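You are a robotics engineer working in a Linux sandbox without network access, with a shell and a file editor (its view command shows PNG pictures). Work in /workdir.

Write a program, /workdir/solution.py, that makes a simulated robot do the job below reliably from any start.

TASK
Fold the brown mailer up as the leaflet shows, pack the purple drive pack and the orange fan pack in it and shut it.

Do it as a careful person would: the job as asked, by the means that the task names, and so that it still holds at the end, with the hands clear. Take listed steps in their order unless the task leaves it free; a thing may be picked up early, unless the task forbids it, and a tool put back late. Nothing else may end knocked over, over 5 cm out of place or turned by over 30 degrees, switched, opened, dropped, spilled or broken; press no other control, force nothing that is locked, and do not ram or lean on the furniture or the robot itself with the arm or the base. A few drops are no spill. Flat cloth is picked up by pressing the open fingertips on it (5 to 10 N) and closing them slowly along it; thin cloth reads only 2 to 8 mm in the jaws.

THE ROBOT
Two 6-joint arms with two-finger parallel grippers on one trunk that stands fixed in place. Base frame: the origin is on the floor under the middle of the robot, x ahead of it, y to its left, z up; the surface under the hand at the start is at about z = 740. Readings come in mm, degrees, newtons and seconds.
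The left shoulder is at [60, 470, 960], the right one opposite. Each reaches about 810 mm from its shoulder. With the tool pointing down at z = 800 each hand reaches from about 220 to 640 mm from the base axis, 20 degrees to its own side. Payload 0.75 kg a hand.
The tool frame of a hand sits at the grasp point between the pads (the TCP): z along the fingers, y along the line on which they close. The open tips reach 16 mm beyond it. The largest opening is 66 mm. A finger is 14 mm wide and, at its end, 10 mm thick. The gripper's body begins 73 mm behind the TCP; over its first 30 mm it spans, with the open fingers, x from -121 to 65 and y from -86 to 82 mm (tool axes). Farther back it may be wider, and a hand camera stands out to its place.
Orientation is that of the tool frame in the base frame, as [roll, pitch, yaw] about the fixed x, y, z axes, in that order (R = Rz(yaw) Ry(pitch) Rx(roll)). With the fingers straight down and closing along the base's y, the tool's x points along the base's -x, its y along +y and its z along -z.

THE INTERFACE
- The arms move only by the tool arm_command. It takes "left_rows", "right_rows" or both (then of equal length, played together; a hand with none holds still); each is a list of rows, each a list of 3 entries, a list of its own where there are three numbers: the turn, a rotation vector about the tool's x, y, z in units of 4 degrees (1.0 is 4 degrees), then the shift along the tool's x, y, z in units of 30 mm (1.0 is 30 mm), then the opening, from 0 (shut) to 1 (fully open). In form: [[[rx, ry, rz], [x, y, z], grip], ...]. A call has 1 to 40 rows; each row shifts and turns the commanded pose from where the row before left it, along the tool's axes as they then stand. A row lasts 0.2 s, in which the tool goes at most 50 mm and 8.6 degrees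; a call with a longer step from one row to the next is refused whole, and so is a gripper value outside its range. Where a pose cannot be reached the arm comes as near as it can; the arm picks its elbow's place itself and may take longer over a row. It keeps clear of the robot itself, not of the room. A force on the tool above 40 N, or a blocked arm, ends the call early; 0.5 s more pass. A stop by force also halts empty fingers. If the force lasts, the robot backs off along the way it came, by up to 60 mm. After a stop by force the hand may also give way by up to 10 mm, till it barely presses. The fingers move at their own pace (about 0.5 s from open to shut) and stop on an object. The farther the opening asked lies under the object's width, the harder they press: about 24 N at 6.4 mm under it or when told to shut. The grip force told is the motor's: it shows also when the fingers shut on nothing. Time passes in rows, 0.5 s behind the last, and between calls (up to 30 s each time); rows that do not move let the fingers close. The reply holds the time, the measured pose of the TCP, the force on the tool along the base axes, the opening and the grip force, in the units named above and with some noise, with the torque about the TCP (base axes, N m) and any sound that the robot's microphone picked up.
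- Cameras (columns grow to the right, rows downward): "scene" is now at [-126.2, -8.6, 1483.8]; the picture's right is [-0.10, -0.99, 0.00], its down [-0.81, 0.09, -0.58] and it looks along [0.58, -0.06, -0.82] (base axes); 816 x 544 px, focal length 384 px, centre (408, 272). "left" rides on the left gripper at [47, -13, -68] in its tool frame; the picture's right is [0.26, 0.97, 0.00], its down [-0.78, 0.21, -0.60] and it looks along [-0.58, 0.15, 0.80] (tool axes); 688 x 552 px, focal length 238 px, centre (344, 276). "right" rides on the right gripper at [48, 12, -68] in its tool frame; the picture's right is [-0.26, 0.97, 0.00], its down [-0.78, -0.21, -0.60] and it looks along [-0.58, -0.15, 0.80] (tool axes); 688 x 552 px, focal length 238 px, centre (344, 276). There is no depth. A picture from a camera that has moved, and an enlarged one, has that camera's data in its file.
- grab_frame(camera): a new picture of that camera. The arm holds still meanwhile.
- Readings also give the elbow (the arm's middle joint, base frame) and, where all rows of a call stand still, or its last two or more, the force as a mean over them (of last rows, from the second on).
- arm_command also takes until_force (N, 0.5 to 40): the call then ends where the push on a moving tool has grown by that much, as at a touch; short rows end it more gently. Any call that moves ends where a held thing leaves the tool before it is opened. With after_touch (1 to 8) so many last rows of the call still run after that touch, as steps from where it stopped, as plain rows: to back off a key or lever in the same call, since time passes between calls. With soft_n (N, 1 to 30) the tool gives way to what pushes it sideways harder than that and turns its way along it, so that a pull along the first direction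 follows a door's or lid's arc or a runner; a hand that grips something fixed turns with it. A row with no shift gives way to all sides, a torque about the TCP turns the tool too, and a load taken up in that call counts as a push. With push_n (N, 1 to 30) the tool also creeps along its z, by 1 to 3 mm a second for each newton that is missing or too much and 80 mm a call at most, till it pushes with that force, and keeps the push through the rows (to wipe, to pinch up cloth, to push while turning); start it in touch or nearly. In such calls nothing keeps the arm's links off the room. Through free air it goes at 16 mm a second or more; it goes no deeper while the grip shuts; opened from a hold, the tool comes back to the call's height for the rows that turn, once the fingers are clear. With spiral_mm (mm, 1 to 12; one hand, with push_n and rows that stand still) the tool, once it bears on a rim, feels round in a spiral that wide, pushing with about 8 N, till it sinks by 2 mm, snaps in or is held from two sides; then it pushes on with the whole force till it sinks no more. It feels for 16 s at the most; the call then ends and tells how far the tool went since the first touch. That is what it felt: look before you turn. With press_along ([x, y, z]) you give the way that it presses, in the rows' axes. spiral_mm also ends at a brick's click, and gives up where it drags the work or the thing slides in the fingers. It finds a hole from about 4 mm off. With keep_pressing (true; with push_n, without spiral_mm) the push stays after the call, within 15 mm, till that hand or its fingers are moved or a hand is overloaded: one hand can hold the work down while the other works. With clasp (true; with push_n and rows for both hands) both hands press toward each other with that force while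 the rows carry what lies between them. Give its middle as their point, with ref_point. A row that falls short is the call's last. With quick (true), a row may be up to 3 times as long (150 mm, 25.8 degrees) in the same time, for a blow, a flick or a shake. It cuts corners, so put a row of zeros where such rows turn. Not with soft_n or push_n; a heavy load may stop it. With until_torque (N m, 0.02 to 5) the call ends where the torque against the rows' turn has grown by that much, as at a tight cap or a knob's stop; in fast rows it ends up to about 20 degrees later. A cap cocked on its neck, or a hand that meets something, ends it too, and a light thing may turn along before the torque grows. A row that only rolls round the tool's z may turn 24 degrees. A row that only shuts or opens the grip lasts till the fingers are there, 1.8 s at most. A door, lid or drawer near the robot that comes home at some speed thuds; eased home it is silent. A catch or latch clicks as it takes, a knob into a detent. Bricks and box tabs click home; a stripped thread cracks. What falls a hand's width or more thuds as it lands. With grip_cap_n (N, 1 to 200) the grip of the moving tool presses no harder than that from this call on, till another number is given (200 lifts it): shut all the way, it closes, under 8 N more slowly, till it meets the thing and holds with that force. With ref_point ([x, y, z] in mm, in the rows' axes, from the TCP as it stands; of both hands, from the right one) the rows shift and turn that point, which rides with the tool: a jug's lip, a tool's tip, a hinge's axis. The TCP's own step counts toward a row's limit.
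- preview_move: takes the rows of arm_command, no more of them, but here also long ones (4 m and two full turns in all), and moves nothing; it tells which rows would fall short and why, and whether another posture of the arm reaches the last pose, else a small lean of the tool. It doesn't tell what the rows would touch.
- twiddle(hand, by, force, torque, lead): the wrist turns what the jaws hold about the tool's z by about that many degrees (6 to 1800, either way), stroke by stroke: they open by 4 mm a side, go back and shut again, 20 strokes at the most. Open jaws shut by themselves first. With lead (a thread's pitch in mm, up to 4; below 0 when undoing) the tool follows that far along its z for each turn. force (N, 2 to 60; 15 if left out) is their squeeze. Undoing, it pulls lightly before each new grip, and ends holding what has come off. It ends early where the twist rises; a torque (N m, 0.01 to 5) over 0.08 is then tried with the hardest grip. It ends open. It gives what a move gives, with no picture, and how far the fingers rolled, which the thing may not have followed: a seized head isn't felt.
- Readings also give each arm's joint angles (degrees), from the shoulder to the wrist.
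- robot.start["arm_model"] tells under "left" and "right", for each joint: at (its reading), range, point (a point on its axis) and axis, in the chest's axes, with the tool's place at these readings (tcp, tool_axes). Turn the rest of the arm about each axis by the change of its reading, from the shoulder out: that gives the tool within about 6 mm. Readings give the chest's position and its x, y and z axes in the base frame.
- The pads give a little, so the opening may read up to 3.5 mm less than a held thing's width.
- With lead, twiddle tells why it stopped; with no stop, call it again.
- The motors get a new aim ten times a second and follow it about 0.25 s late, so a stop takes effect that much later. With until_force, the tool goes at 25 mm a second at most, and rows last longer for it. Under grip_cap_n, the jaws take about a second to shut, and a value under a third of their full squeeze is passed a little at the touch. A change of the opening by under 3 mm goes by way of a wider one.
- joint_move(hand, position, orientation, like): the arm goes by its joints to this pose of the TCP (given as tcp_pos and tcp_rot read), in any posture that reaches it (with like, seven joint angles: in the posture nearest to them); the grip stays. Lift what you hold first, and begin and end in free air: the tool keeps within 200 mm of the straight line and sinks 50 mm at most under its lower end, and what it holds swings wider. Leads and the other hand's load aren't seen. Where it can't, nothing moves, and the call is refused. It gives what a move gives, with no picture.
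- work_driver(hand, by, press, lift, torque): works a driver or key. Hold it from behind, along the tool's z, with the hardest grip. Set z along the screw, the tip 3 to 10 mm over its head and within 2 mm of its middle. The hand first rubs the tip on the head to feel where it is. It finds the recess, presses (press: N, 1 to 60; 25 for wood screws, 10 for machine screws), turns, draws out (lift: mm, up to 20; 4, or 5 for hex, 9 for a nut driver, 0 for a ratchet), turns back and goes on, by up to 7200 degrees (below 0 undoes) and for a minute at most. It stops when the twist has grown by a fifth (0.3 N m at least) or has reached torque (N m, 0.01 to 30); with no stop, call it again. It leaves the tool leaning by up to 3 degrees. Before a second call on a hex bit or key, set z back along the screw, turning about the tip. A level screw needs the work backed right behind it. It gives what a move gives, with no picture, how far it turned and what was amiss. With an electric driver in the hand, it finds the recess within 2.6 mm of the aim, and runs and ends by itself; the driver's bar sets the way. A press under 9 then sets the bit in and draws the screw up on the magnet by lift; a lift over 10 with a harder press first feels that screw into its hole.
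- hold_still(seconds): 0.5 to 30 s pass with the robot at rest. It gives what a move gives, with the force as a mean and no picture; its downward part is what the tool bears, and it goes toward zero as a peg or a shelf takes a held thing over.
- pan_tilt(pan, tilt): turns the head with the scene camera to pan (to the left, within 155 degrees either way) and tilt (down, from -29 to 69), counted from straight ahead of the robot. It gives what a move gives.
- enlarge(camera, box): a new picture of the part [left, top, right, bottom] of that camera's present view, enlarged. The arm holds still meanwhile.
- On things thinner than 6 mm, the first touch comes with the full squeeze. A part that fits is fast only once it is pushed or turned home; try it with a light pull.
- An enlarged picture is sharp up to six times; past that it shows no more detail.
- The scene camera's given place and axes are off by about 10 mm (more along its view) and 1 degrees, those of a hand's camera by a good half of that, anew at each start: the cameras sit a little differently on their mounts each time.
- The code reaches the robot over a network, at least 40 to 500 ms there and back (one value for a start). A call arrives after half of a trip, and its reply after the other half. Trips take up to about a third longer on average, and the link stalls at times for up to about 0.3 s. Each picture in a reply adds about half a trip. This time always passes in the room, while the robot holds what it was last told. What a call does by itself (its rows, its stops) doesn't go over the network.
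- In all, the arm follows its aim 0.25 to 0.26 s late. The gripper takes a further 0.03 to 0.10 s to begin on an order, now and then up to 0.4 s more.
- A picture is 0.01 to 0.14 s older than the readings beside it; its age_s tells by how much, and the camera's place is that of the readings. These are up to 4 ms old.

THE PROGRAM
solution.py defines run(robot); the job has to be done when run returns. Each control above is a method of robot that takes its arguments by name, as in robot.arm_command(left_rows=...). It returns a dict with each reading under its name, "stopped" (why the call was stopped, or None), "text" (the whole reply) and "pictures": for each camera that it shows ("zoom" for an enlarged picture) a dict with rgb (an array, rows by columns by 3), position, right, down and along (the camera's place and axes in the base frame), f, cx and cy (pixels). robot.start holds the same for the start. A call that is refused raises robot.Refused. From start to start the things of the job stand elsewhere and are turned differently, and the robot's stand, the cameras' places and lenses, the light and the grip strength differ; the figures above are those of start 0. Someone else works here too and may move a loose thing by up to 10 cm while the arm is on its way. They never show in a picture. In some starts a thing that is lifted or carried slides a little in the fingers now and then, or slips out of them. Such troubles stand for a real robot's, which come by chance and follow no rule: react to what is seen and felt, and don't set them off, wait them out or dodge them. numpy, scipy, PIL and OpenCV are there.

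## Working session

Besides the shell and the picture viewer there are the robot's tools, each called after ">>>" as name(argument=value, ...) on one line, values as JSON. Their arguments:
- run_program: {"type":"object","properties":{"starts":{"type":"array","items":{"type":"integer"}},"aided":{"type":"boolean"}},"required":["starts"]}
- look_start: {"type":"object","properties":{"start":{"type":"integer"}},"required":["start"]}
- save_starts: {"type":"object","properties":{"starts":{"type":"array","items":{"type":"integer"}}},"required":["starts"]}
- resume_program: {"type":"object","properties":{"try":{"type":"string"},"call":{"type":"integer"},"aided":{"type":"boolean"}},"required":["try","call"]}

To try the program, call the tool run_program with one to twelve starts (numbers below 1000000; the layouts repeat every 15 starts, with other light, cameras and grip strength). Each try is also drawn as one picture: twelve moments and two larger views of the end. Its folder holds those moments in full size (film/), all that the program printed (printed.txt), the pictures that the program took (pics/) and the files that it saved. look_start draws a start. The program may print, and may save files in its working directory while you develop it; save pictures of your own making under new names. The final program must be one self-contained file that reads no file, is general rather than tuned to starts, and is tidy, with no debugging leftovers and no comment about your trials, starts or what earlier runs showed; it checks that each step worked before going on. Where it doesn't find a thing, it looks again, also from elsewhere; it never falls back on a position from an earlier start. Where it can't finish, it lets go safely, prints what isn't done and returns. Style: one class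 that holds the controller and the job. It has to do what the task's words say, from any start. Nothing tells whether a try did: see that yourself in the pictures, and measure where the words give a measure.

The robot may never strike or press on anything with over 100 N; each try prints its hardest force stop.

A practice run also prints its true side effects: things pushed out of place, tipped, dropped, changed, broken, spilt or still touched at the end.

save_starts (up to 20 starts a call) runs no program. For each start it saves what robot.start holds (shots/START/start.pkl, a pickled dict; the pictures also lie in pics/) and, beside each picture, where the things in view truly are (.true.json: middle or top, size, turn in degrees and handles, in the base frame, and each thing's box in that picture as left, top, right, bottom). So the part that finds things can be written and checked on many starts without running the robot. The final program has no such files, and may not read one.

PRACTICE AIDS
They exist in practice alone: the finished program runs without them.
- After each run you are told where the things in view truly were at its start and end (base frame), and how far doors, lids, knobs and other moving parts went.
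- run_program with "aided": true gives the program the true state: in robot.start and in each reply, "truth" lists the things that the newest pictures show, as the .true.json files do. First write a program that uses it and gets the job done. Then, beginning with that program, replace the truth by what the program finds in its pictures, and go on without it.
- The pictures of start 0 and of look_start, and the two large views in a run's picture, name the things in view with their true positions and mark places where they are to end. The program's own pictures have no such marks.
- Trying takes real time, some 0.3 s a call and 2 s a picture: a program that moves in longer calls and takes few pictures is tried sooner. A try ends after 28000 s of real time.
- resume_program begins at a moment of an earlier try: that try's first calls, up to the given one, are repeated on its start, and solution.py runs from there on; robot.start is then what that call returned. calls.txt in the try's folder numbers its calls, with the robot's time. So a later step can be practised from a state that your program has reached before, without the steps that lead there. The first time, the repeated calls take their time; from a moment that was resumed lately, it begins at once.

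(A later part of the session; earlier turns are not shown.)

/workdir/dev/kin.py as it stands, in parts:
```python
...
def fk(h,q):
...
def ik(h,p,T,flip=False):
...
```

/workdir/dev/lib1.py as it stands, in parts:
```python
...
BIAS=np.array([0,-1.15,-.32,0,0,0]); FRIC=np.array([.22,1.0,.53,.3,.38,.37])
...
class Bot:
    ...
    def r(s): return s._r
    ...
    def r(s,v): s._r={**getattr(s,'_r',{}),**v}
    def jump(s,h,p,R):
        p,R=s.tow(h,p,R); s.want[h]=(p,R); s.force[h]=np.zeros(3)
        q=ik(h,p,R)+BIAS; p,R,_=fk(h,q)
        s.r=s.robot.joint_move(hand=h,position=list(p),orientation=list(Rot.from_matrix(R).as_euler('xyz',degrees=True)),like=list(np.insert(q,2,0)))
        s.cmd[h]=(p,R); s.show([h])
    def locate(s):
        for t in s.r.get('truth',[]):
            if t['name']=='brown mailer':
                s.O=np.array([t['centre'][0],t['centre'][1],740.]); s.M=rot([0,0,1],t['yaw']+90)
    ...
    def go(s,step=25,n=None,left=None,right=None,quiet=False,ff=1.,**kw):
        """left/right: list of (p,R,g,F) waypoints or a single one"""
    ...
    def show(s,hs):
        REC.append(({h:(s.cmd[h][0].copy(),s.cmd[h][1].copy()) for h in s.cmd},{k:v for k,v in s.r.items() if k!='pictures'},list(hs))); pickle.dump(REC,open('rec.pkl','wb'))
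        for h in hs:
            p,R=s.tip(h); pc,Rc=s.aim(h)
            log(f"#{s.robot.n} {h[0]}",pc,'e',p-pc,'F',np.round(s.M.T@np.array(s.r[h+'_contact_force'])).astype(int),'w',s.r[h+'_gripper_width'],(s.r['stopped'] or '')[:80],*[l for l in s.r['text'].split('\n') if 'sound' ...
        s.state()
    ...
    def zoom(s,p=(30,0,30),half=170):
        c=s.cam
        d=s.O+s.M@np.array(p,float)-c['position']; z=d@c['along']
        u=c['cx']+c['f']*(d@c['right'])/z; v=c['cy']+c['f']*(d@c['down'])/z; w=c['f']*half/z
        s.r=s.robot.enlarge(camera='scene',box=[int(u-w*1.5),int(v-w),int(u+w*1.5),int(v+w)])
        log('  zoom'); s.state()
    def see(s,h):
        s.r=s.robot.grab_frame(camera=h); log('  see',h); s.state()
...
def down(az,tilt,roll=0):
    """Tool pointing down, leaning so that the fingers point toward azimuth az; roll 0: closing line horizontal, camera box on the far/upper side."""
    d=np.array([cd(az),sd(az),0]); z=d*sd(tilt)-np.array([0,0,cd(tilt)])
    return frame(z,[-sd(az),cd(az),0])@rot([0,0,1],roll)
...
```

```bash
cd /workdir; ls; ls dev; cat dev/lib1.py
```

```text
dev
pics
runs
shots
solution.py
start0
id.py
kin.py
last.sh
lib0.py
lib1.py
mk.sh
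mont.py
import numpy as np, json, pickle
from scipy.spatial.transform import Rotation as Rot
np.set_printoptions(precision=1,suppress=True,linewidth=160)
def rpy(a): return Rot.from_euler('xyz',a,degrees=True).as_matrix()
def unit(v): v=np.array(v,float); return v/np.linalg.norm(v)
def frame(z,y):
    z=unit(z); y=np.array(y,float); y=unit(y-z*(y@z)); return np.c_[np.cross(y,z),y,z]
def rv(R): return Rot.from_matrix(R).as_rotvec(degrees=True)
def rot(ax,a): return Rot.from_rotvec(unit(ax)*a,degrees=True).as_matrix()
def sd(a): return np.sin(np.radians(a))
def cd(a): return np.cos(np.radians(a))
SHORT={'front wall':'F','back wall':'B','lid':'lid','tuck flap':'tuck'}
for sn,sl in(('left','L'),('right','R')):
    for n,k in(('front ear','fe'),('back ear','be'),('outer wall','o'),('wall top','t'),('inner wall','i'),('lid wing','w')): SHORT[sn+' '+n]=sl+k
LOG=open('log.txt','w')
def log(*a): print(*a,file=LOG,flush=True)
REC=[]
BIAS=np.array([0,-1.15,-.32,0,0,0]); FRIC=np.array([.22,1.0,.53,.3,.38,.37])
COMP=np.array([.2,.28,.23,1.1,.5,1.1])
HANDS=('left','right')
class Stop(Exception): pass
class Bot:
    """Poses are of the closed fingertips (16 mm beyond the TCP), in the mailer frame."""
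    def __init__(s,robot,sync=True):
        s.robot=robot; s.r=robot.start
        s.cmd={h:s.pose(h) for h in HANDS}
        s.grip={h:float(np.clip(s.r[h+'_gripper_width']/66,0,1)) for h in HANDS}
        s.force={h:np.zeros(3) for h in HANDS}; s.off={h:np.zeros(3) for h in HANDS}
        s.r=robot.grab_frame(camera='scene'); s.cam=s.r['pictures']['scene']
        s.O=np.array([350,0,740.]); s.M=np.eye(3); s.locate()
        s.want={h:s.pose(h) for h in HANDS}
    @property
    def r(s): return s._r
    @r.setter
    def r(s,v): s._r={**getattr(s,'_r',{}),**v}
    def jump(s,h,p,R):
        p,R=s.tow(h,p,R); s.want[h]=(p,R); s.force[h]=np.zeros(3)
        q=ik(h,p,R)+BIAS; p,R,_=fk(h,q)
        s.r=s.robot.joint_move(hand=h,position=list(p),orientation=list(Rot.from_matrix(R).as_euler('xyz',degrees=True)),like=list(np.insert(q,2,0)))
        s.cmd[h]=(p,R); s.show([h])
    def locate(s):
        for t in s.r.get('truth',[]):
            if t['name']=='brown mailer':
                s.O=np.array([t['centre'][0],t['centre'][1],740.]); s.M=rot([0,0,1],t['yaw']+90)
    def pose(s,h): return np.array(s.r[h+'_tcp_pos'],float),rpy(s.r[h+'_tcp_rot'])
    def q(s,h): return ik(h,*s.pose(h))
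    def tom(s,h,p,R): return s.M.T@(p+16*R[:,2]-s.O+s.off[h]),s.M.T@R
    def tow(s,h,p,R): R=s.M@R; return s.O+s.M@np.array(p,float)-16*R[:,2]-s.off[h],R
    def tip(s,h): return s.tom(h,*s.pose(h))
    def aim(s,h): return s.tom(h,*s.want[h])
    def go(s,step=25,n=None,left=None,right=None,quiet=False,ff=1.,**kw):
        """left/right: list of (p,R,g,F) waypoints or a single one"""
        W={h:(w if isinstance(w,list) else [w]) for h,w in(('left',left),('right',right)) if w is not None}
        K=max(len(w) for w in W.values()); path={h:[] for h in W}
        for k in range(K):
            T={}; m=1
            for h,w in W.items():
                t=tuple(w[min(k,len(w)-1)])+(None,)*4; p0,R0=s.aim(h)
                T[h]=(p0,R0,p0 if t[0] is None else np.array(t[0],float),R0 if t[1] is None else t[1],s.grip[h] if t[2] is None else t[2],s.force[h] if t[3] is None else s.M@np.array(t[3],float))
                m=max(m,np.linalg.norm(T[h][2]-p0)/step,np.linalg.norm(rv(R0.T@T[h][3]))/6.5)
            m=n or int(np.ceil(m-1e-6))
            for h,(p0,R0,p,R,g,F) in T.items():
                w=rv(R0.T@R)
                for i in range(1,m+1):
                    P=s.tow(h,p0+(p-p0)*i/m,R0@Rot.from_rotvec(w*i/m,degrees=True).as_matrix())
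                    path[h].append((P,g,s.force[h]+(F-s.force[h])*i/m))
                s.want[h]=P; s.grip[h]=g; s.force[h]=F
        rows={h:[] for h in W}
        for h in W:
            qp=s.q(h); pa=path[h]+[path[h][-1]]*2; sg=np.zeros(6)
            for i,(P,g,F) in enumerate(pa):
                q=ik(h,*P)
                if q is None: raise Stop(f'{h} cannot reach {s.tom(h,*P)[0]}')
                if (q<LO).any() or (q>HI).any(): raise Stop(f'{h} limit {q}')
                if i<len(pa)-2: sg=np.clip(sg+(q-qp)/.08,-1,1)
                if i==len(pa)-1: sg=sg*0
                qp=q; J=fk(h,q)[2]
                tau=J[:3].T@F/1000+J[3:].T@np.cross(16*P[1][:,2],F)/1000
                p,R,_=fk(h,q+BIAS+ff*FRIC*sg+COMP*tau)
                p0,R0=s.cmd[h]; w=rv(R0.T@R); d=R0.T@(p-p0)
                k=min(1,8.5/max(np.linalg.norm(w),1e-9)); w=w*k; d=d*min(1,49/max(np.linalg.norm(d),1e-9))
                rows[h].append([list(w/4),list(d/30),float(g)]); s.cmd[h]=(p0+R0@d,R0@Rot.from_rotvec(w,degrees=True).as_matrix())
        N=len(next(iter(rows.values())))
        for a in range(0,N,40):
            s.r=s.robot.arm_command(**{h+'_rows':r[a:a+40] for h,r in rows.items()},**kw)
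            if s.r['stopped']:
                s.show(W); raise Stop(s.r['stopped'])
        if not quiet: s.show(W)
        return s.r
    def show(s,hs):
        REC.append(({h:(s.cmd[h][0].copy(),s.cmd[h][1].copy()) for h in s.cmd},{k:v for k,v in s.r.items() if k!='pictures'},list(hs))); pickle.dump(REC,open('rec.pkl','wb'))
        for h in hs:
            p,R=s.tip(h); pc,Rc=s.aim(h)
            log(f"#{s.robot.n} {h[0]}",pc,'e',p-pc,'F',np.round(s.M.T@np.array(s.r[h+'_contact_force'])).astype(int),'w',s.r[h+'_gripper_width'],(s.r['stopped'] or '')[:80],*[l for l in s.r['text'].split('\n') if 'sound' in l or 'heard' in l or 'short' in l])
        s.state()
    def state(s):
        import copy
        s.ncall=s.robot.n; d={k:v for k,v in s.__dict__.items() if k not in('robot','_r')}; d['cam']={k:v for k,v in s.cam.items() if k!='rgb'}; d['_r']={k:v for k,v in s.r.items() if k not in('pictures','arm_model','truth','text')}
        CK[s.ncall]=copy.deepcopy(d); pickle.dump(CK,open('ck.pkl','wb'))
        o=[]
        for t in s.r.get('truth',[]):
            if t['name']=='brown mailer': o.insert(0,f"base{np.round(s.M.T@(np.array(t['centre'])-s.O)).astype(int)} {t['yaw']:.0f} t{t['tilt']}")
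            elif 'now' in t and abs(t['now'])>0.5: o.append(f"{SHORT[t['name'][13:]]}={t['now']:.0f}")
        o=' '.join(o[:1]+sorted(o[1:]))
        if o!=getattr(s,'last',None): log('     ',o)
        s.last=o
    def zoom(s,p=(30,0,30),half=170):
        c=s.cam
        d=s.O+s.M@np.array(p,float)-c['position']; z=d@c['along']
        u=c['cx']+c['f']*(d@c['right'])/z; v=c['cy']+c['f']*(d@c['down'])/z; w=c['f']*half/z
        s.r=s.robot.enlarge(camera='scene',box=[int(u-w*1.5),int(v-w),int(u+w*1.5),int(v+w)])
        log('  zoom'); s.state()
    def see(s,h):
        s.r=s.robot.grab_frame(camera=h); log('  see',h); s.state()
    def near(s,h,y=0,w=60):
        s.r=s.robot.enlarge(camera=h,box=[int(355+y-w*1.25),int(225-w),int(355+y+w*1.25),int(225+w)] if h=='left' else [int(333+y-w*1.25),int(225-w),int(333+y+w*1.25),int(225+w)]); s.state()
    def wait(s,t): s.r=s.robot.hold_still(seconds=t); s.state()
    def touch(s,h,z0=0,F=4):
        """Go down in small steps till the hand stops following; sets the z offset."""
        p=s.aim(h)[0]
        for i in range(12):
            zp=s.tip(h)[0][2]; p=p-[0,0,2.5]; s.go(**{h:(p,)},quiet=True); z=s.tip(h)[0][2]
            if zp-z<1.0 and z-p[2]>2.5: break
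        log('touch',h,z,'steps',i)
        s.off[h][2]+=z0-z; p[2]=z0
        s.go(**{h:(p,None,None,[0,0,-F])},ff=0)
def down(az,tilt,roll=0):
    """Tool pointing down, leaning so that the fingers point toward azimuth az; roll 0: closing line horizontal, camera box on the far/upper side."""
    d=np.array([cd(az),sd(az),0]); z=d*sd(tilt)-np.array([0,0,cd(tilt)])
    return frame(z,[-sd(az),cd(az),0])@rot([0,0,1],roll)
class Counted:
    def __init__(s,robot): s._r=robot; s.start=robot.start; s.Refused=robot.Refused; s.n=0
    def __getattr__(s,k):
        def f(**kw): s.n+=1; return getattr(s._r,k)(**kw)
        return f
CK={}
def run(robot):
    robot=Counted(robot)
    if 'RESUME' in globals():
        import base64
        b=Bot.__new__(Bot); b.__dict__.update(pickle.loads(base64.b64decode(RESUME))); b.robot=robot; robot.n=b.ncall; b.r=robot.start
    else: b=Bot(robot)
    try: job(b)
    except Stop as e: log('STOP',e)
```

```bash
cd /workdir; cat dev/kin.py; cat dev/mk.sh; cat dev/last.sh; cat dev/mont.py; ls runs; ls start0/pics; ls shots/8 shots/8/pics
```

```text
import numpy as np
from scipy.spatial.transform import Rotation as Rot
LO=np.array([-175,-104,2,-175,-105,-175.]); HI=np.array([175,70,178,175,126,175.])
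def rotm(ax,a): return Rot.from_rotvec(np.array(ax,float)*a,degrees=True).as_matrix()
def fk(h,q):
    s=1 if h=='right' else -1
    p=np.array([60,-470.*s,960]); P=[];A=[]
    R=rotm([0,0,1],s*q[0]); P.append(p);A.append(np.array([0,0,s*1.]))
    P.append(p);A.append(R[:,1]); R=R@rotm([0,1,0],q[1]); p=p+R@[59.55,0,300]
    P.append(p);A.append(R[:,1]); R=R@rotm([0,1,0],q[2]-90); p=p+R@[300,0,0]
    P.append(p);A.append(s*R[:,0]); R=R@rotm([1,0,0],s*q[3])
    P.append(p);A.append(R[:,1]); R=R@rotm([0,1,0],q[4])
    P.append(p);A.append(s*R[:,0]); R=R@rotm([1,0,0],s*q[5]); p=p+R@[199.8,0,0]
    T=np.c_[-R[:,2],R[:,1],R[:,0]]
    J=np.array([np.r_[np.cross(a,p-o),a] for a,o in zip(A,P)]).T
    return p,T,J
def ik(h,p,T,flip=False):
    s=1 if h=='right' else -1
    w=p-199.8*T[:,2]-[60,-470.*s,960]
    q0=np.degrees(np.arctan2(w[1],w[0])); r=np.hypot(w[0],w[1]); d=np.hypot(r,w[2]); a=np.hypot(59.55,300); b=300
    if d>a+b: return None
    el=np.degrees(np.arctan2(w[2],r)); A=np.degrees(np.arccos((a*a+d*d-b*b)/(2*a*d))); B=np.degrees(np.arccos((b*b+d*d-a*a)/(2*b*d)))
    q1=90-(el+A)-np.degrees(np.arctan2(59.55,300)); pitch=B-el; q2=pitch+90-q1
    R=(rotm([0,0,1],q0)@rotm([0,1,0],pitch)).T@np.c_[T[:,2],T[:,1],-T[:,0]]
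    e=Rot.from_matrix(R).as_euler('XYX',degrees=True)
    if flip: e=np.array([(e[0]+360)%360-180,-e[1],(e[2]+360)%360-180])
    return np.array([s*q0,q1,q2,s*e[0],e[1],s*e[2]])
cd /workdir; cat dev/kin.py dev/lib1.py > solution.py; cat >> solution.py
if [ -n "$1" ]; then python3 -c "
import pickle,base64
print('RESUME=',repr(base64.b64encode(pickle.dumps(pickle.load(open('runs/$1/ck.pkl','rb'))[$2])).decode()))" >> solution.py; fi
R=$(ls -d /workdir/runs/* | tail -1); cat $R/log.txt | cut -c1-${W:-230}; tail -5 $R/printed.txt; python3 /workdir/dev/mont.py ${1:-3} ${2:-.6} $(ls $R/pics/*.png | tail -n +${3:-5}); date
import sys,glob
from PIL import Image,ImageDraw
# mont.py cols scale files...
cols=int(sys.argv[1]); sc=float(sys.argv[2]); fs=sys.argv[3:]
ims=[Image.open(f).convert('RGB') for f in fs]
w=int(max(i.width for i in ims)*sc); h=int(max(i.height for i in ims)*sc)
W=Image.new('RGB',(w*cols,h*((len(ims)+cols-1)//cols)))
for j,(f,i) in enumerate(zip(fs,ims)):
    i=i.resize((int(i.width*sc),int(i.height*sc)),Image.LANCZOS); ImageDraw.Draw(i).text((3,3),f.split('/')[-1][:-4],fill=(255,0,255))
    W.paste(i,((j%cols)*w,(j//cols)*h))
W.save('/tmp/m.png')
002_start1
003_start1
004_start10
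005_start8
006_start10
006_start8
007_start10
008_start10
009_start10
010_start8
011_start8
012_start8
013_start10
014_start10
015_start10
016_start10
000_left.json
000_left.png
000_right.json
000_right.png
000_scene.json
000_scene.png
shots/8:
pics
start.pkl

shots/8/pics:
000_left.json
000_left.png
000_left.true.json
000_right.json
000_right.png
000_right.true.json
000_scene.json
000_scene.png
000_scene.true.json
```

```bash
cd /workdir; tail -50 solution.py; cat runs/016_start10/log.txt | cut -c1-200 | tail -60; ls runs/016_start10 runs/016_start10/pics; python3 -c "
import json
d=json.load(open('shots/8/pics/000_scene.true.json'))
for t in (d if isinstance(d,list) else d.get('things',d)): print(t)
"
```

```text
    def wait(s,t): s.r=s.robot.hold_still(seconds=t); s.state()
    def touch(s,h,z0=0,F=4):
        """Go down in small steps till the hand stops following; sets the z offset."""
        p=s.aim(h)[0]
        for i in range(12):
            zp=s.tip(h)[0][2]; p=p-[0,0,2.5]; s.go(**{h:(p,)},quiet=True); z=s.tip(h)[0][2]
            if zp-z<1.0 and z-p[2]>2.5: break
        log('touch',h,z,'steps',i)
        s.off[h][2]+=z0-z; p[2]=z0
        s.go(**{h:(p,None,None,[0,0,-F])},ff=0)
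def down(az,tilt,roll=0):
    """Tool pointing down, leaning so that the fingers point toward azimuth az; roll 0: closing line horizontal, camera box on the far/upper side."""
    d=np.array([cd(az),sd(az),0]); z=d*sd(tilt)-np.array([0,0,cd(tilt)])
    return frame(z,[-sd(az),cd(az),0])@rot([0,0,1],roll)
class Counted:
    def __init__(s,robot): s._r=robot; s.start=robot.start; s.Refused=robot.Refused; s.n=0
    def __getattr__(s,k):
        def f(**kw): s.n+=1; return getattr(s._r,k)(**kw)
        return f
CK={}
def run(robot):
    robot=Counted(robot)
    if 'RESUME' in globals():
        import base64
        b=Bot.__new__(Bot); b.__dict__.update(pickle.loads(base64.b64decode(RESUME))); b.robot=robot; robot.n=b.ncall; b.r=robot.start
    else: b=Bot(robot)
    try: job(b)
    except Stop as e: log('STOP',e)
def job(b):
    Rr=down(90,35); Rl=down(0,-6,-90); V=10
    b.jump('left',[-120,V,120],Rl); b.jump('right',[25,-50,120],Rr)
    b.go(left=(None,None,0),right=(None,None,0))
    V=25
    b.go(right=([25,-25,15],)); b.touch('right',2,15); b.zoom((0,0,30),130)
    b.go(left=([-118,V,12],)); b.touch('left',0,7)
    b.go(right=(b.tip('right')[0]-[14,0,0],None,None,[-7,0,-15]),step=2)
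    b.go(right=(None,None,None,[-4,0,-20]),ff=0)
    p=b.tip('left')[0]
    def arc(a,r=56): return np.array([p[0]+56-r*cd(a),V,r*sd(a)])
    b.go(left=[(arc(a),None,None,[7*cd(a),0,-3*sd(a)+2]) for a in(7,14,21)],step=3)
    b.go(left=[(arc(a),None,None,[5*cd(a),0,0]) for a in(30,40,50)],step=3)
    b.go(left=(arc(60,50),None,None,[0,0,0]),step=3); b.zoom((0,0,30),130)
    for a,t in ((60,0),(90,0),(90,20),(110,0),(130,0),(150,0),(150,20)):
        log('==',a,t)
        b.go(left=[(arc(x,45),) for x in (max(a/2,45),a*.75,a)],step=5)
        if t: b.wait(t)
        b.go(left=[(arc(x,45),) for x in (a*.75,a*.5,a*.3)],step=10)
        b.wait(5)
    b.zoom((0,0,30),130)
    b.wait(30)
#4 r [ 25. -50. 120.] e [-0.5 -1.2 -1.8] F [-2 -1 -1] w 0.1 
#5 r [ 25. -25.  15.] e [ 0.8 -1.1 -0.5] F [-1 -1  0] w 0.1 
touch right 0.9096244590070909 steps 6
#13 r [ 25. -25.   2.] e [ 0.6  0.4 -0.1] F [ 4  6 14] w 0.1 
      base[1 0 1] -96 t0
  zoom
#15 l [-118.   25.   12.] e [-0.3  0.9 -1.6] F [ 0 -1 -1] w 0.0 
touch left 3.584754926125242 steps 4
#21 l [-118.   25.    0.] e [ 0.  -0.2  0. ] F [0 0 7] w 0.0 
      base[0 0 1] -96 t0
#22 r [ 11.3 -25.1   1.9] e [ 3.  -5.1  0.1] F [ 6 -1 14] w 0.1 
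      base[-3 -2  1] -96 t0
#23 r [ 11.3 -25.1   1.9] e [ 3.  -5.2 -0.1] F [ 6  0 21] w 0.1 
#24 l [-114.3   25.    20.1] e [-1.2  0.3 -5.2] F [-6 -1 -1] w 0.0 
      base[-3 -2  1] -96 t0 F=16
#25 l [-98.   25.   42.9] e [-3.   0.1 -2.6] F [-5  0  1] w 0.0 
      base[-3 -2  1] -96 t0 F=46
#26 l [-87.   25.   43.3] e [-6.4 -0.5  2.5] F [-9  7  6] w 0.0 
      base[-3 -2  1] -96 t0 F=56
  zoom
== 60 0
#28 l [-84.5  25.   39. ] e [-5.8 -3.3  3.6] F [-4  1  6] w 0.0 
      base[-3 -2  1] -96 t0 F=60
#29 l [-104.8   25.    13.9] e [-7.6 -3.4  0.9] F [-8  2  3] w 0.0 
      base[-3 -2  1] -96 t0 F=26
      base[-2 -2  1] -96 t0 F=26
== 90 0
#31 l [-62.  25.  45.] e [-10.1  -3.4   0.2] F [-10   5   2] w 0.0 
      base[-2 -2  1] -96 t0 F=81
#32 l [-102.1   25.    20.4] e [-3.8 -0.5 -0.8] F [-4  2  2] w 0.0 
      base[-2 -2  1] -96 t0 F=40
      base[-2 -2  1] -96 t0 F=41
== 90 20
#34 l [-62.  25.  45.] e [-7.6 -0.2 -3.1] F [-9  5  0] w 0.0 
      base[-2 -2  1] -96 t0 F=84
#36 l [-102.1   25.    20.4] e [-1.4  0.5 -2.2] F [ 1 -2  0] w 0.0 
      base[-2 -2  1] -96 t0 F=49
== 110 0
#38 l [-46.6  25.   42.3] e [-11.8  -3.4  -0.8] F [-13   8   3] w 0.0 
      base[ 0 -4  1] -97 t0 F=94 Ro=1
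#39 l [-99.7  25.   24.5] e [-1.5  1.8 -5.5] F [ 0 -1 -1] w 0.0 
      base[ 0 -4  1] -97 t0 F=51 Ro=1
== 130 0
#41 l [-33.1  25.   34.5] e [-2.   0.6  0.3] F [-5  5  3] w 0.0 
      base[ 0 -3  1] -97 t0 F=126 Ro=1
#42 l [-97.   25.   28.3] e [-1.7  2.6 -4. ] F [-1  2  0] w 0.0 
      base[-1 -3  1] -97 t0 F=65 Ro=1
== 150 0
#44 l [-23.   25.   22.5] e [-2.8  1.5  3. ] F [-3  4  4] w 0.0 
      base[-1 -3  1] -97 t0 F=144 Lfe=-12 Rfe=-12
#45 l [-93.8  25.   31.8] e [-2.3  2.9 -3.9] F [-1  2  0] w 0.0 
      base[-1 -3  1] -97 t0 F=75 Lfe=-1 Rfe=-1
== 150 20
#47 l [-23.   25.   22.5] e [-3.4  1.7  2.6] F [-4  4  5] w 0.0 
      base[-1 -3  1] -97 t0 F=145 Lfe=-12 Rfe=-12
      base[-1 -3  1] -97 t0 F=145 Lfe=-17 Rfe=-17
#49 l [-93.8  25.   31.8] e [-0.9  2.9 -4.3] F [-1  1 -1] w 0.0 
      base[-1 -3  1] -97 t0 F=87 Lfe=-6 Rfe=-6
  zoom
      base[-2 -2  1] -97 t0 F=87 Lfe=-6 Rfe=-6
runs/016_start10:
calls.txt
ck.pkl
film
film.png
log.txt
pics
printed.txt
rec.pkl
solution.py

runs/016_start10/pics:
000_left.json
000_left.png
000_right.json
000_right.png
000_scene.json
000_scene.png
001_scene.json
001_scene.png
017_zoom.json
017_zoom.png
033_zoom.json
033_zoom.png
070_zoom.json
070_zoom.png
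{'name': 'brown mailer', 'centre': [330.0, -57.0, 741.0], 'size': [191.0, 97.0, 2.0], 'yaw': -92.0, 'tilt': 0, 'foot_top_z': [740.0, 742.0], 'box': [366, 282, 443, 321]}
{'name': 'purple drive pack', 'centre': [498.0, 160.0, 748.0], 'size': [105.0, 38.0, 16.0], 'yaw': 42.0, 'tilt': 0, 'foot_top_z': [740.0, 756.0], 'box': [302, 244, 337, 273]}
{'name': 'brown mailer inside', 'top': [334.0, -57.0, 742.0], 'size': [152.0, 71.0], 'yaw': -92.0}
{'name': 'orange fan pack', 'centre': [293.0, -331.0, 748.0], 'size': [50.0, 50.0, 17.0], 'yaw': 34.0, 'tilt': 0, 'foot_top_z': [740.0, 757.0], 'box': [497, 285, 526, 312]}
{'name': 'black adapter pack', 'centre': [422.0, -272.0, 748.0], 'size': [58.0, 44.0, 16.0], 'yaw': -108.0, 'tilt': 0, 'foot_top_z': [740.0, 756.0], 'box': [465, 253, 487, 271]}
{'name': 'brown mailer right back ear', 'centre': [401.0, -174.0, 741.0], 'handles': [[397.0, -190.0, 741.0]], 'moves': 'turns', 'axis': [-1.0, 0.04, 0.0], 'pivot': [404.0, -153.0, 741.0], 'now': 0.0, 'shut_open': [90.0, 0.0], 'box': [434, 265, 452, 281]}
{'name': 'brown mailer right inner wall', 'centre': [324.0, -241.0, 741.0], 'handles': [[323.0, -261.0, 741.0]], 'moves': 'turns', 'axis': [-1.0, 0.04, 0.0], 'pivot': [325.0, -214.0, 741.0], 'now': -0.0, 'shut_open': [90.0, 0.0], 'box': [460, 279, 488, 310]}
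{'name': 'brown mailer right wall top', 'centre': [325.0, -211.0, 741.0], 'moves': 'turns', 'axis': [-1.0, 0.04, 0.0], 'pivot': [325.0, -209.0, 741.0], 'now': -0.0, 'shut_open': [90.0, 0.0], 'box': [458, 280, 467, 311]}
{'name': 'brown mailer right lid wing', 'centre': [479.0, -171.0, 741.0], 'handles': [[488.0, -191.0, 741.0]], 'moves': 'turns', 'axis': [-1.0, 0.04, 0.0], 'pivot': [478.0, -150.0, 741.0], 'now': 0.0, 'shut_open': [90.0, 0.0], 'box': [427, 241, 446, 265]}
{'name': 'brown mailer right outer wall', 'centre': [326.0, -181.0, 741.0], 'moves': 'turns', 'axis': [-1.0, 0.04, 0.0], 'pivot': [327.0, -153.0, 741.0], 'now': -0.0, 'shut_open': [90.0, 0.0], 'box': [437, 279, 466, 314]}
{'name': 'brown mailer left wall top', 'centre': [336.0, 97.0, 741.0], 'moves': 'turns', 'axis': [1.0, -0.04, 0.0], 'pivot': [336.0, 94.0, 741.0], 'now': -0.0, 'shut_open': [90.0, 0.0], 'box': [342, 290, 345, 322]}
{'name': 'blue processor pack', 'centre': [379.0, -420.0, 748.0], 'size': [54.0, 54.0, 16.0], 'yaw': -99.0, 'tilt': 0, 'foot_top_z': [740.0, 756.0], 'box': [520, 258, 545, 277]}
{'name': 'brown mailer left inner wall', 'centre': [337.0, 127.0, 741.0], 'handles': [[338.0, 146.0, 741.0]], 'moves': 'turns', 'axis': [1.0, -0.04, 0.0], 'pivot': [336.0, 99.0, 741.0], 'now': -0.0, 'shut_open': [90.0, 0.0], 'box': [320, 291, 343, 323]}
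{'name': 'brown mailer left outer wall', 'centre': [335.0, 67.0, 741.0], 'moves': 'turns', 'axis': [1.0, -0.04, 0.0], 'pivot': [334.0, 38.0, 741.0], 'now': -0.0, 'shut_open': [90.0, 0.0], 'box': [344, 288, 367, 323]}
{'name': 'brown mailer left back ear', 'centre': [409.0, 54.0, 741.0], 'handles': [[406.0, 70.0, 741.0]], 'moves': 'turns', 'axis': [1.0, -0.04, 0.0], 'pivot': [411.0, 33.0, 741.0], 'now': 0.0, 'shut_open': [90.0, 0.0], 'box': [350, 272, 367, 289]}
{'name': 'brown mailer left front ear', 'centre': [260.0, 60.0, 741.0], 'handles': [[264.0, 75.0, 741.0]], 'moves': 'turns', 'axis': [1.0, -0.04, 0.0], 'pivot': [257.0, 39.0, 741.0], 'now': -0.0, 'shut_open': [90.0, 0.0], 'box': [350, 321, 368, 341]}
```

View /workdir/start0/pics/000_scene.png

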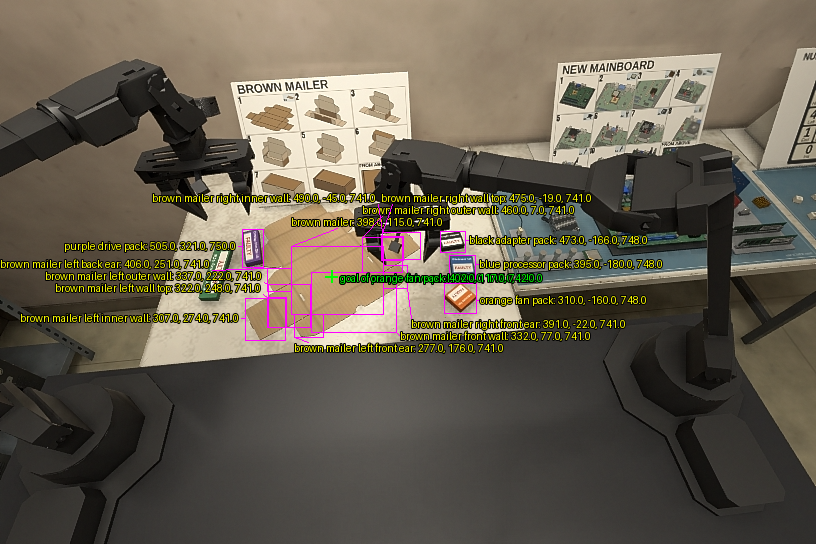

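```bash
cd /workdir; ls runs/002_start1/pics runs/003_start1/pics pics | head -60; python3 dev/mont.py 2 .9 runs/016_start10/pics/0*zoom.png
```

```text
pics:

runs/002_start1/pics:
000_left.json
000_left.png
000_right.json
000_right.png
000_scene.json
000_scene.png
001_zoom.json
001_zoom.png
002_zoom.json
002_zoom.png
003_zoom.json
003_zoom.png
004_zoom.json
004_zoom.png
005_zoom.json
005_zoom.png
006_zoom.json
006_zoom.png
007_zoom.json
007_zoom.png
008_zoom.json
008_zoom.png
009_zoom.json
009_zoom.png

runs/003_start1/pics:
000_left.json
000_left.png
000_right.json
000_right.png
000_scene.json
000_scene.png
004_zoom.json
004_zoom.png
005_zoom.json
005_zoom.png
007_zoom.json
007_zoom.png
009_zoom.json
009_zoom.png
010_zoom.json
010_zoom.png
011_left.json
011_left.png
```

View /tmp/m.png

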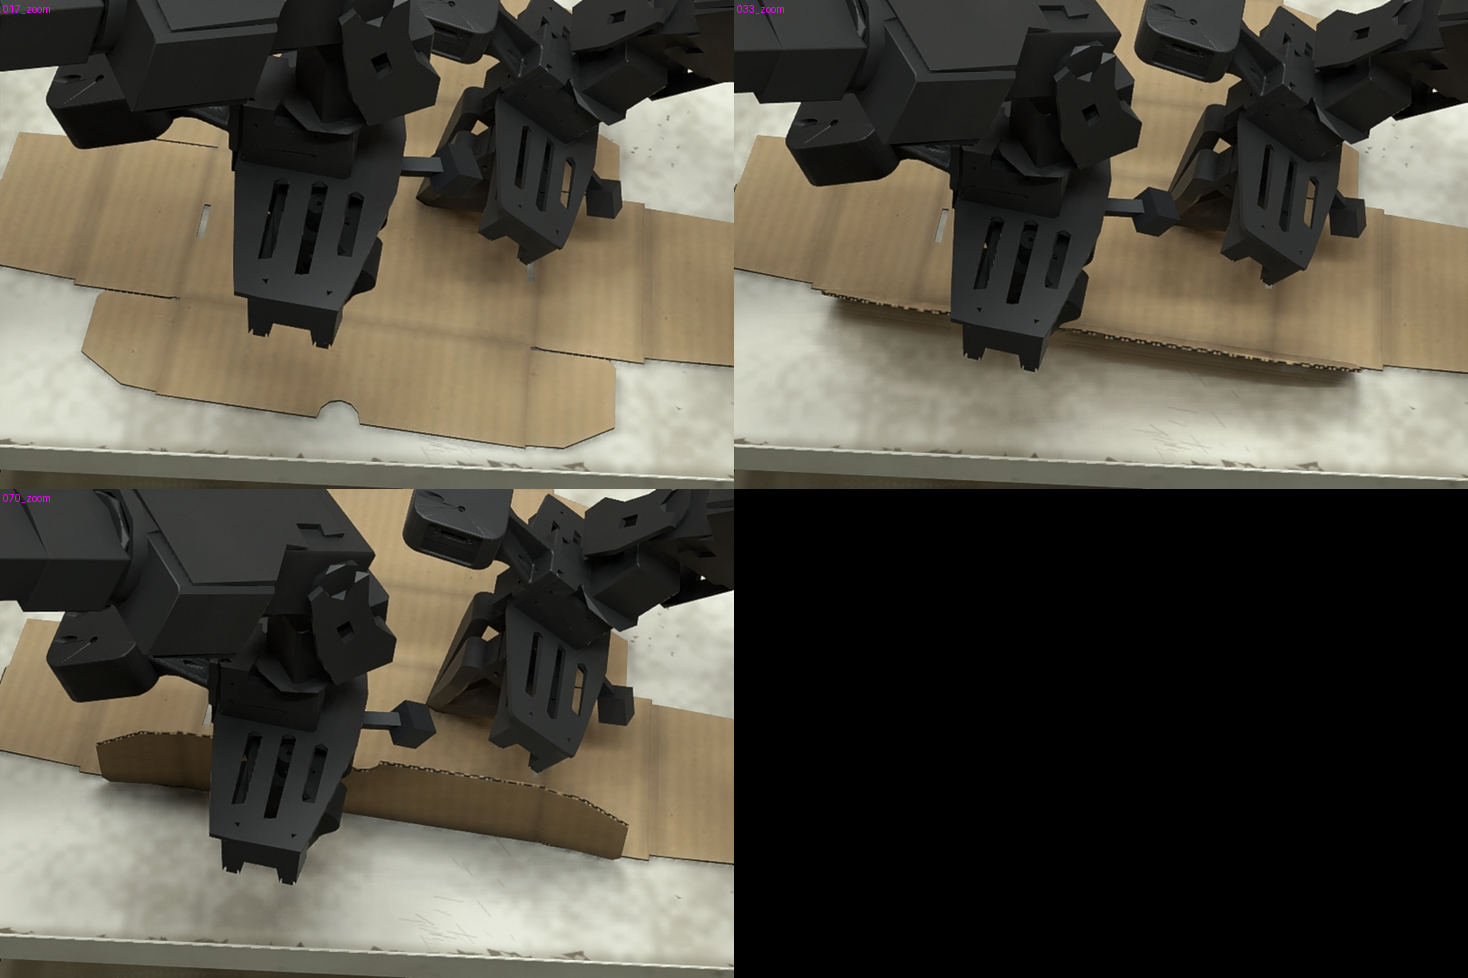

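```bash
cd /workdir; python3 dev/mont.py 3 .5 runs/002_start1/pics/0*zoom.png runs/003_start1/pics/0*zoom.png
```

```text
(no output)
```

View /tmp/m.png

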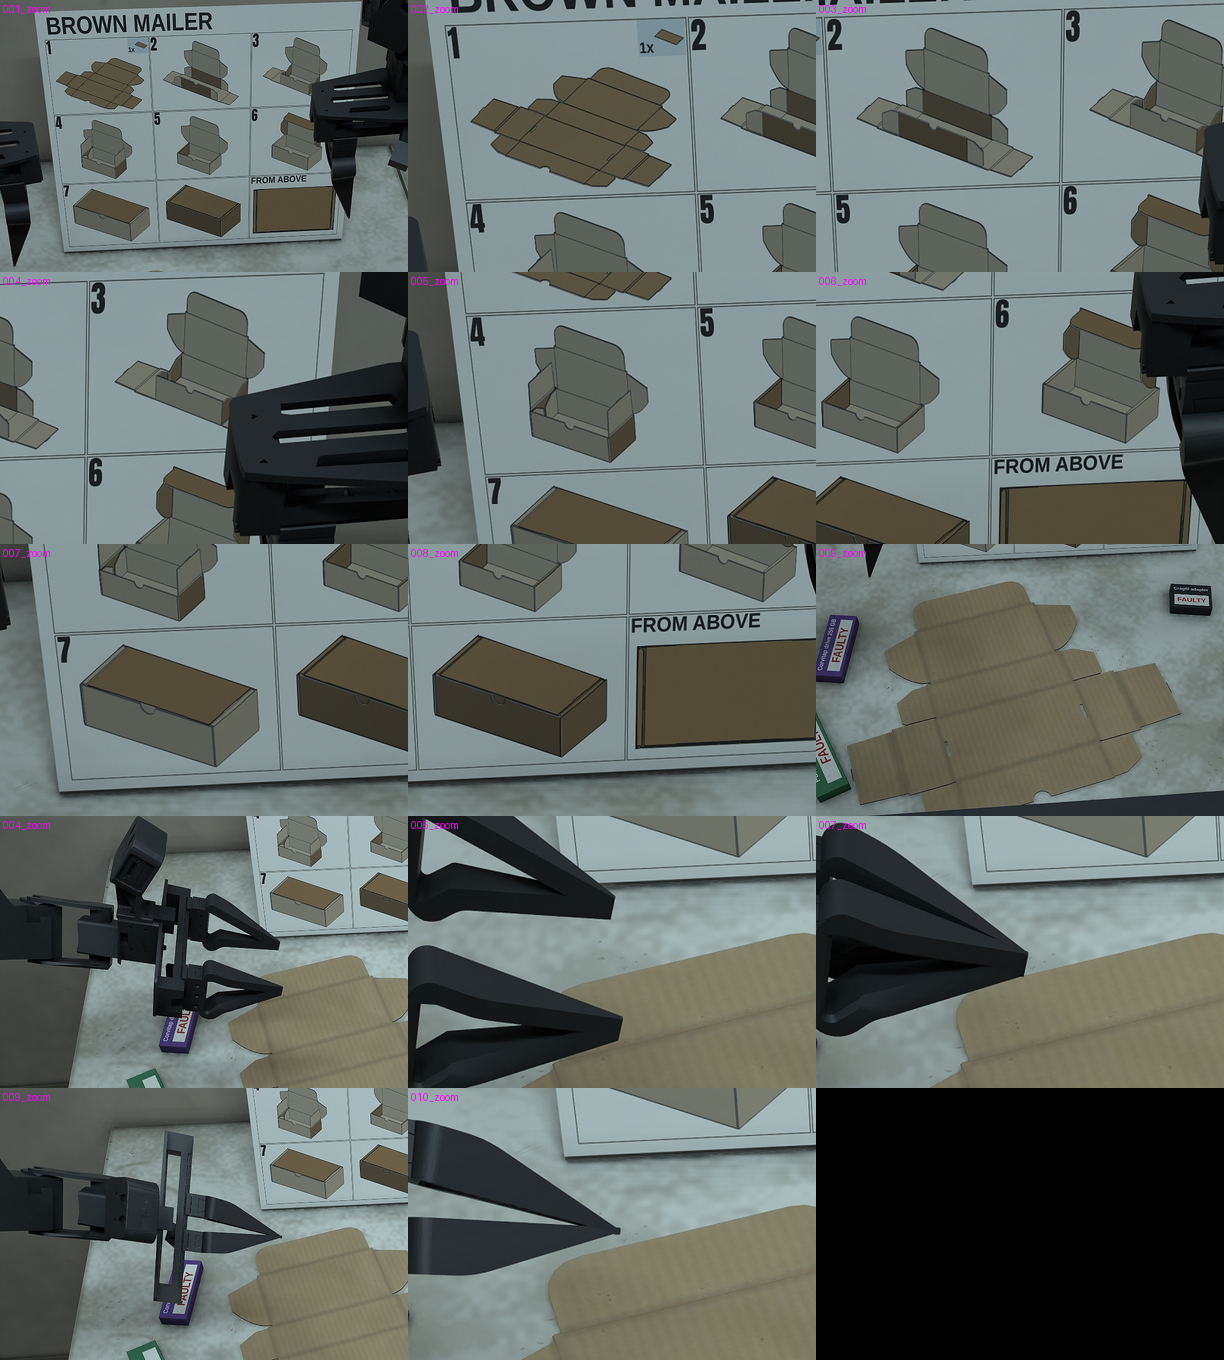

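```bash
cd /workdir; bash dev/mk.sh <<'E'
def job(b):
    import time
    def wj(h,p,R):
        p=np.array(p,float); q=ik(h,p,R)+BIAS; p,R,_=fk(h,q)
        b.r=b.robot.joint_move(hand=h,position=list(p),orientation=list(Rot.from_matrix(R).as_euler('xyz',degrees=True)),like=list(np.insert(q,2,0)))
        b.cmd[h]=(p,R); b.want[h]=(p,R); b.show([h])
    wj('left',[330,560,1020],down(0,0)); wj('right',[330,-560,1020],down(0,0))
    b.see('scene'); b.cam=b.r['pictures']['scene']; b.locate()
    b.zoom((70,0,0),200)
    for p in((0,120,0),(0,-120,0),(160,60,0),(160,-60,0),(-40,0,0)): b.zoom(p,100)
    for h,s in(('left',1),('right',-1)):
        b.jump(h,[0,60*s,150],down(0,0)); b.go(**{h:(None,None,0)}); b.see(h); b.show([h])
        b.go(**{h:([0,60*s,40],)}); b.see(h); b.show([h])
        b.go(**{h:([60,150*s,30],down(0,0,90*s))}); b.see(h); b.show([h])
        b.go(**{h:([0,30*s,30],down(-90*s,30))}); b.see(h); b.show([h])
        b.go(**{h:([-100,30*s,40],down(0,0,-90*s),1)}); b.see(h); b.show([h])
        b.go(**{h:([-100,30*s,150],)})
        wj(h,[330,560*s,1020],down(0,0))
E
```

```text
(no output)
```

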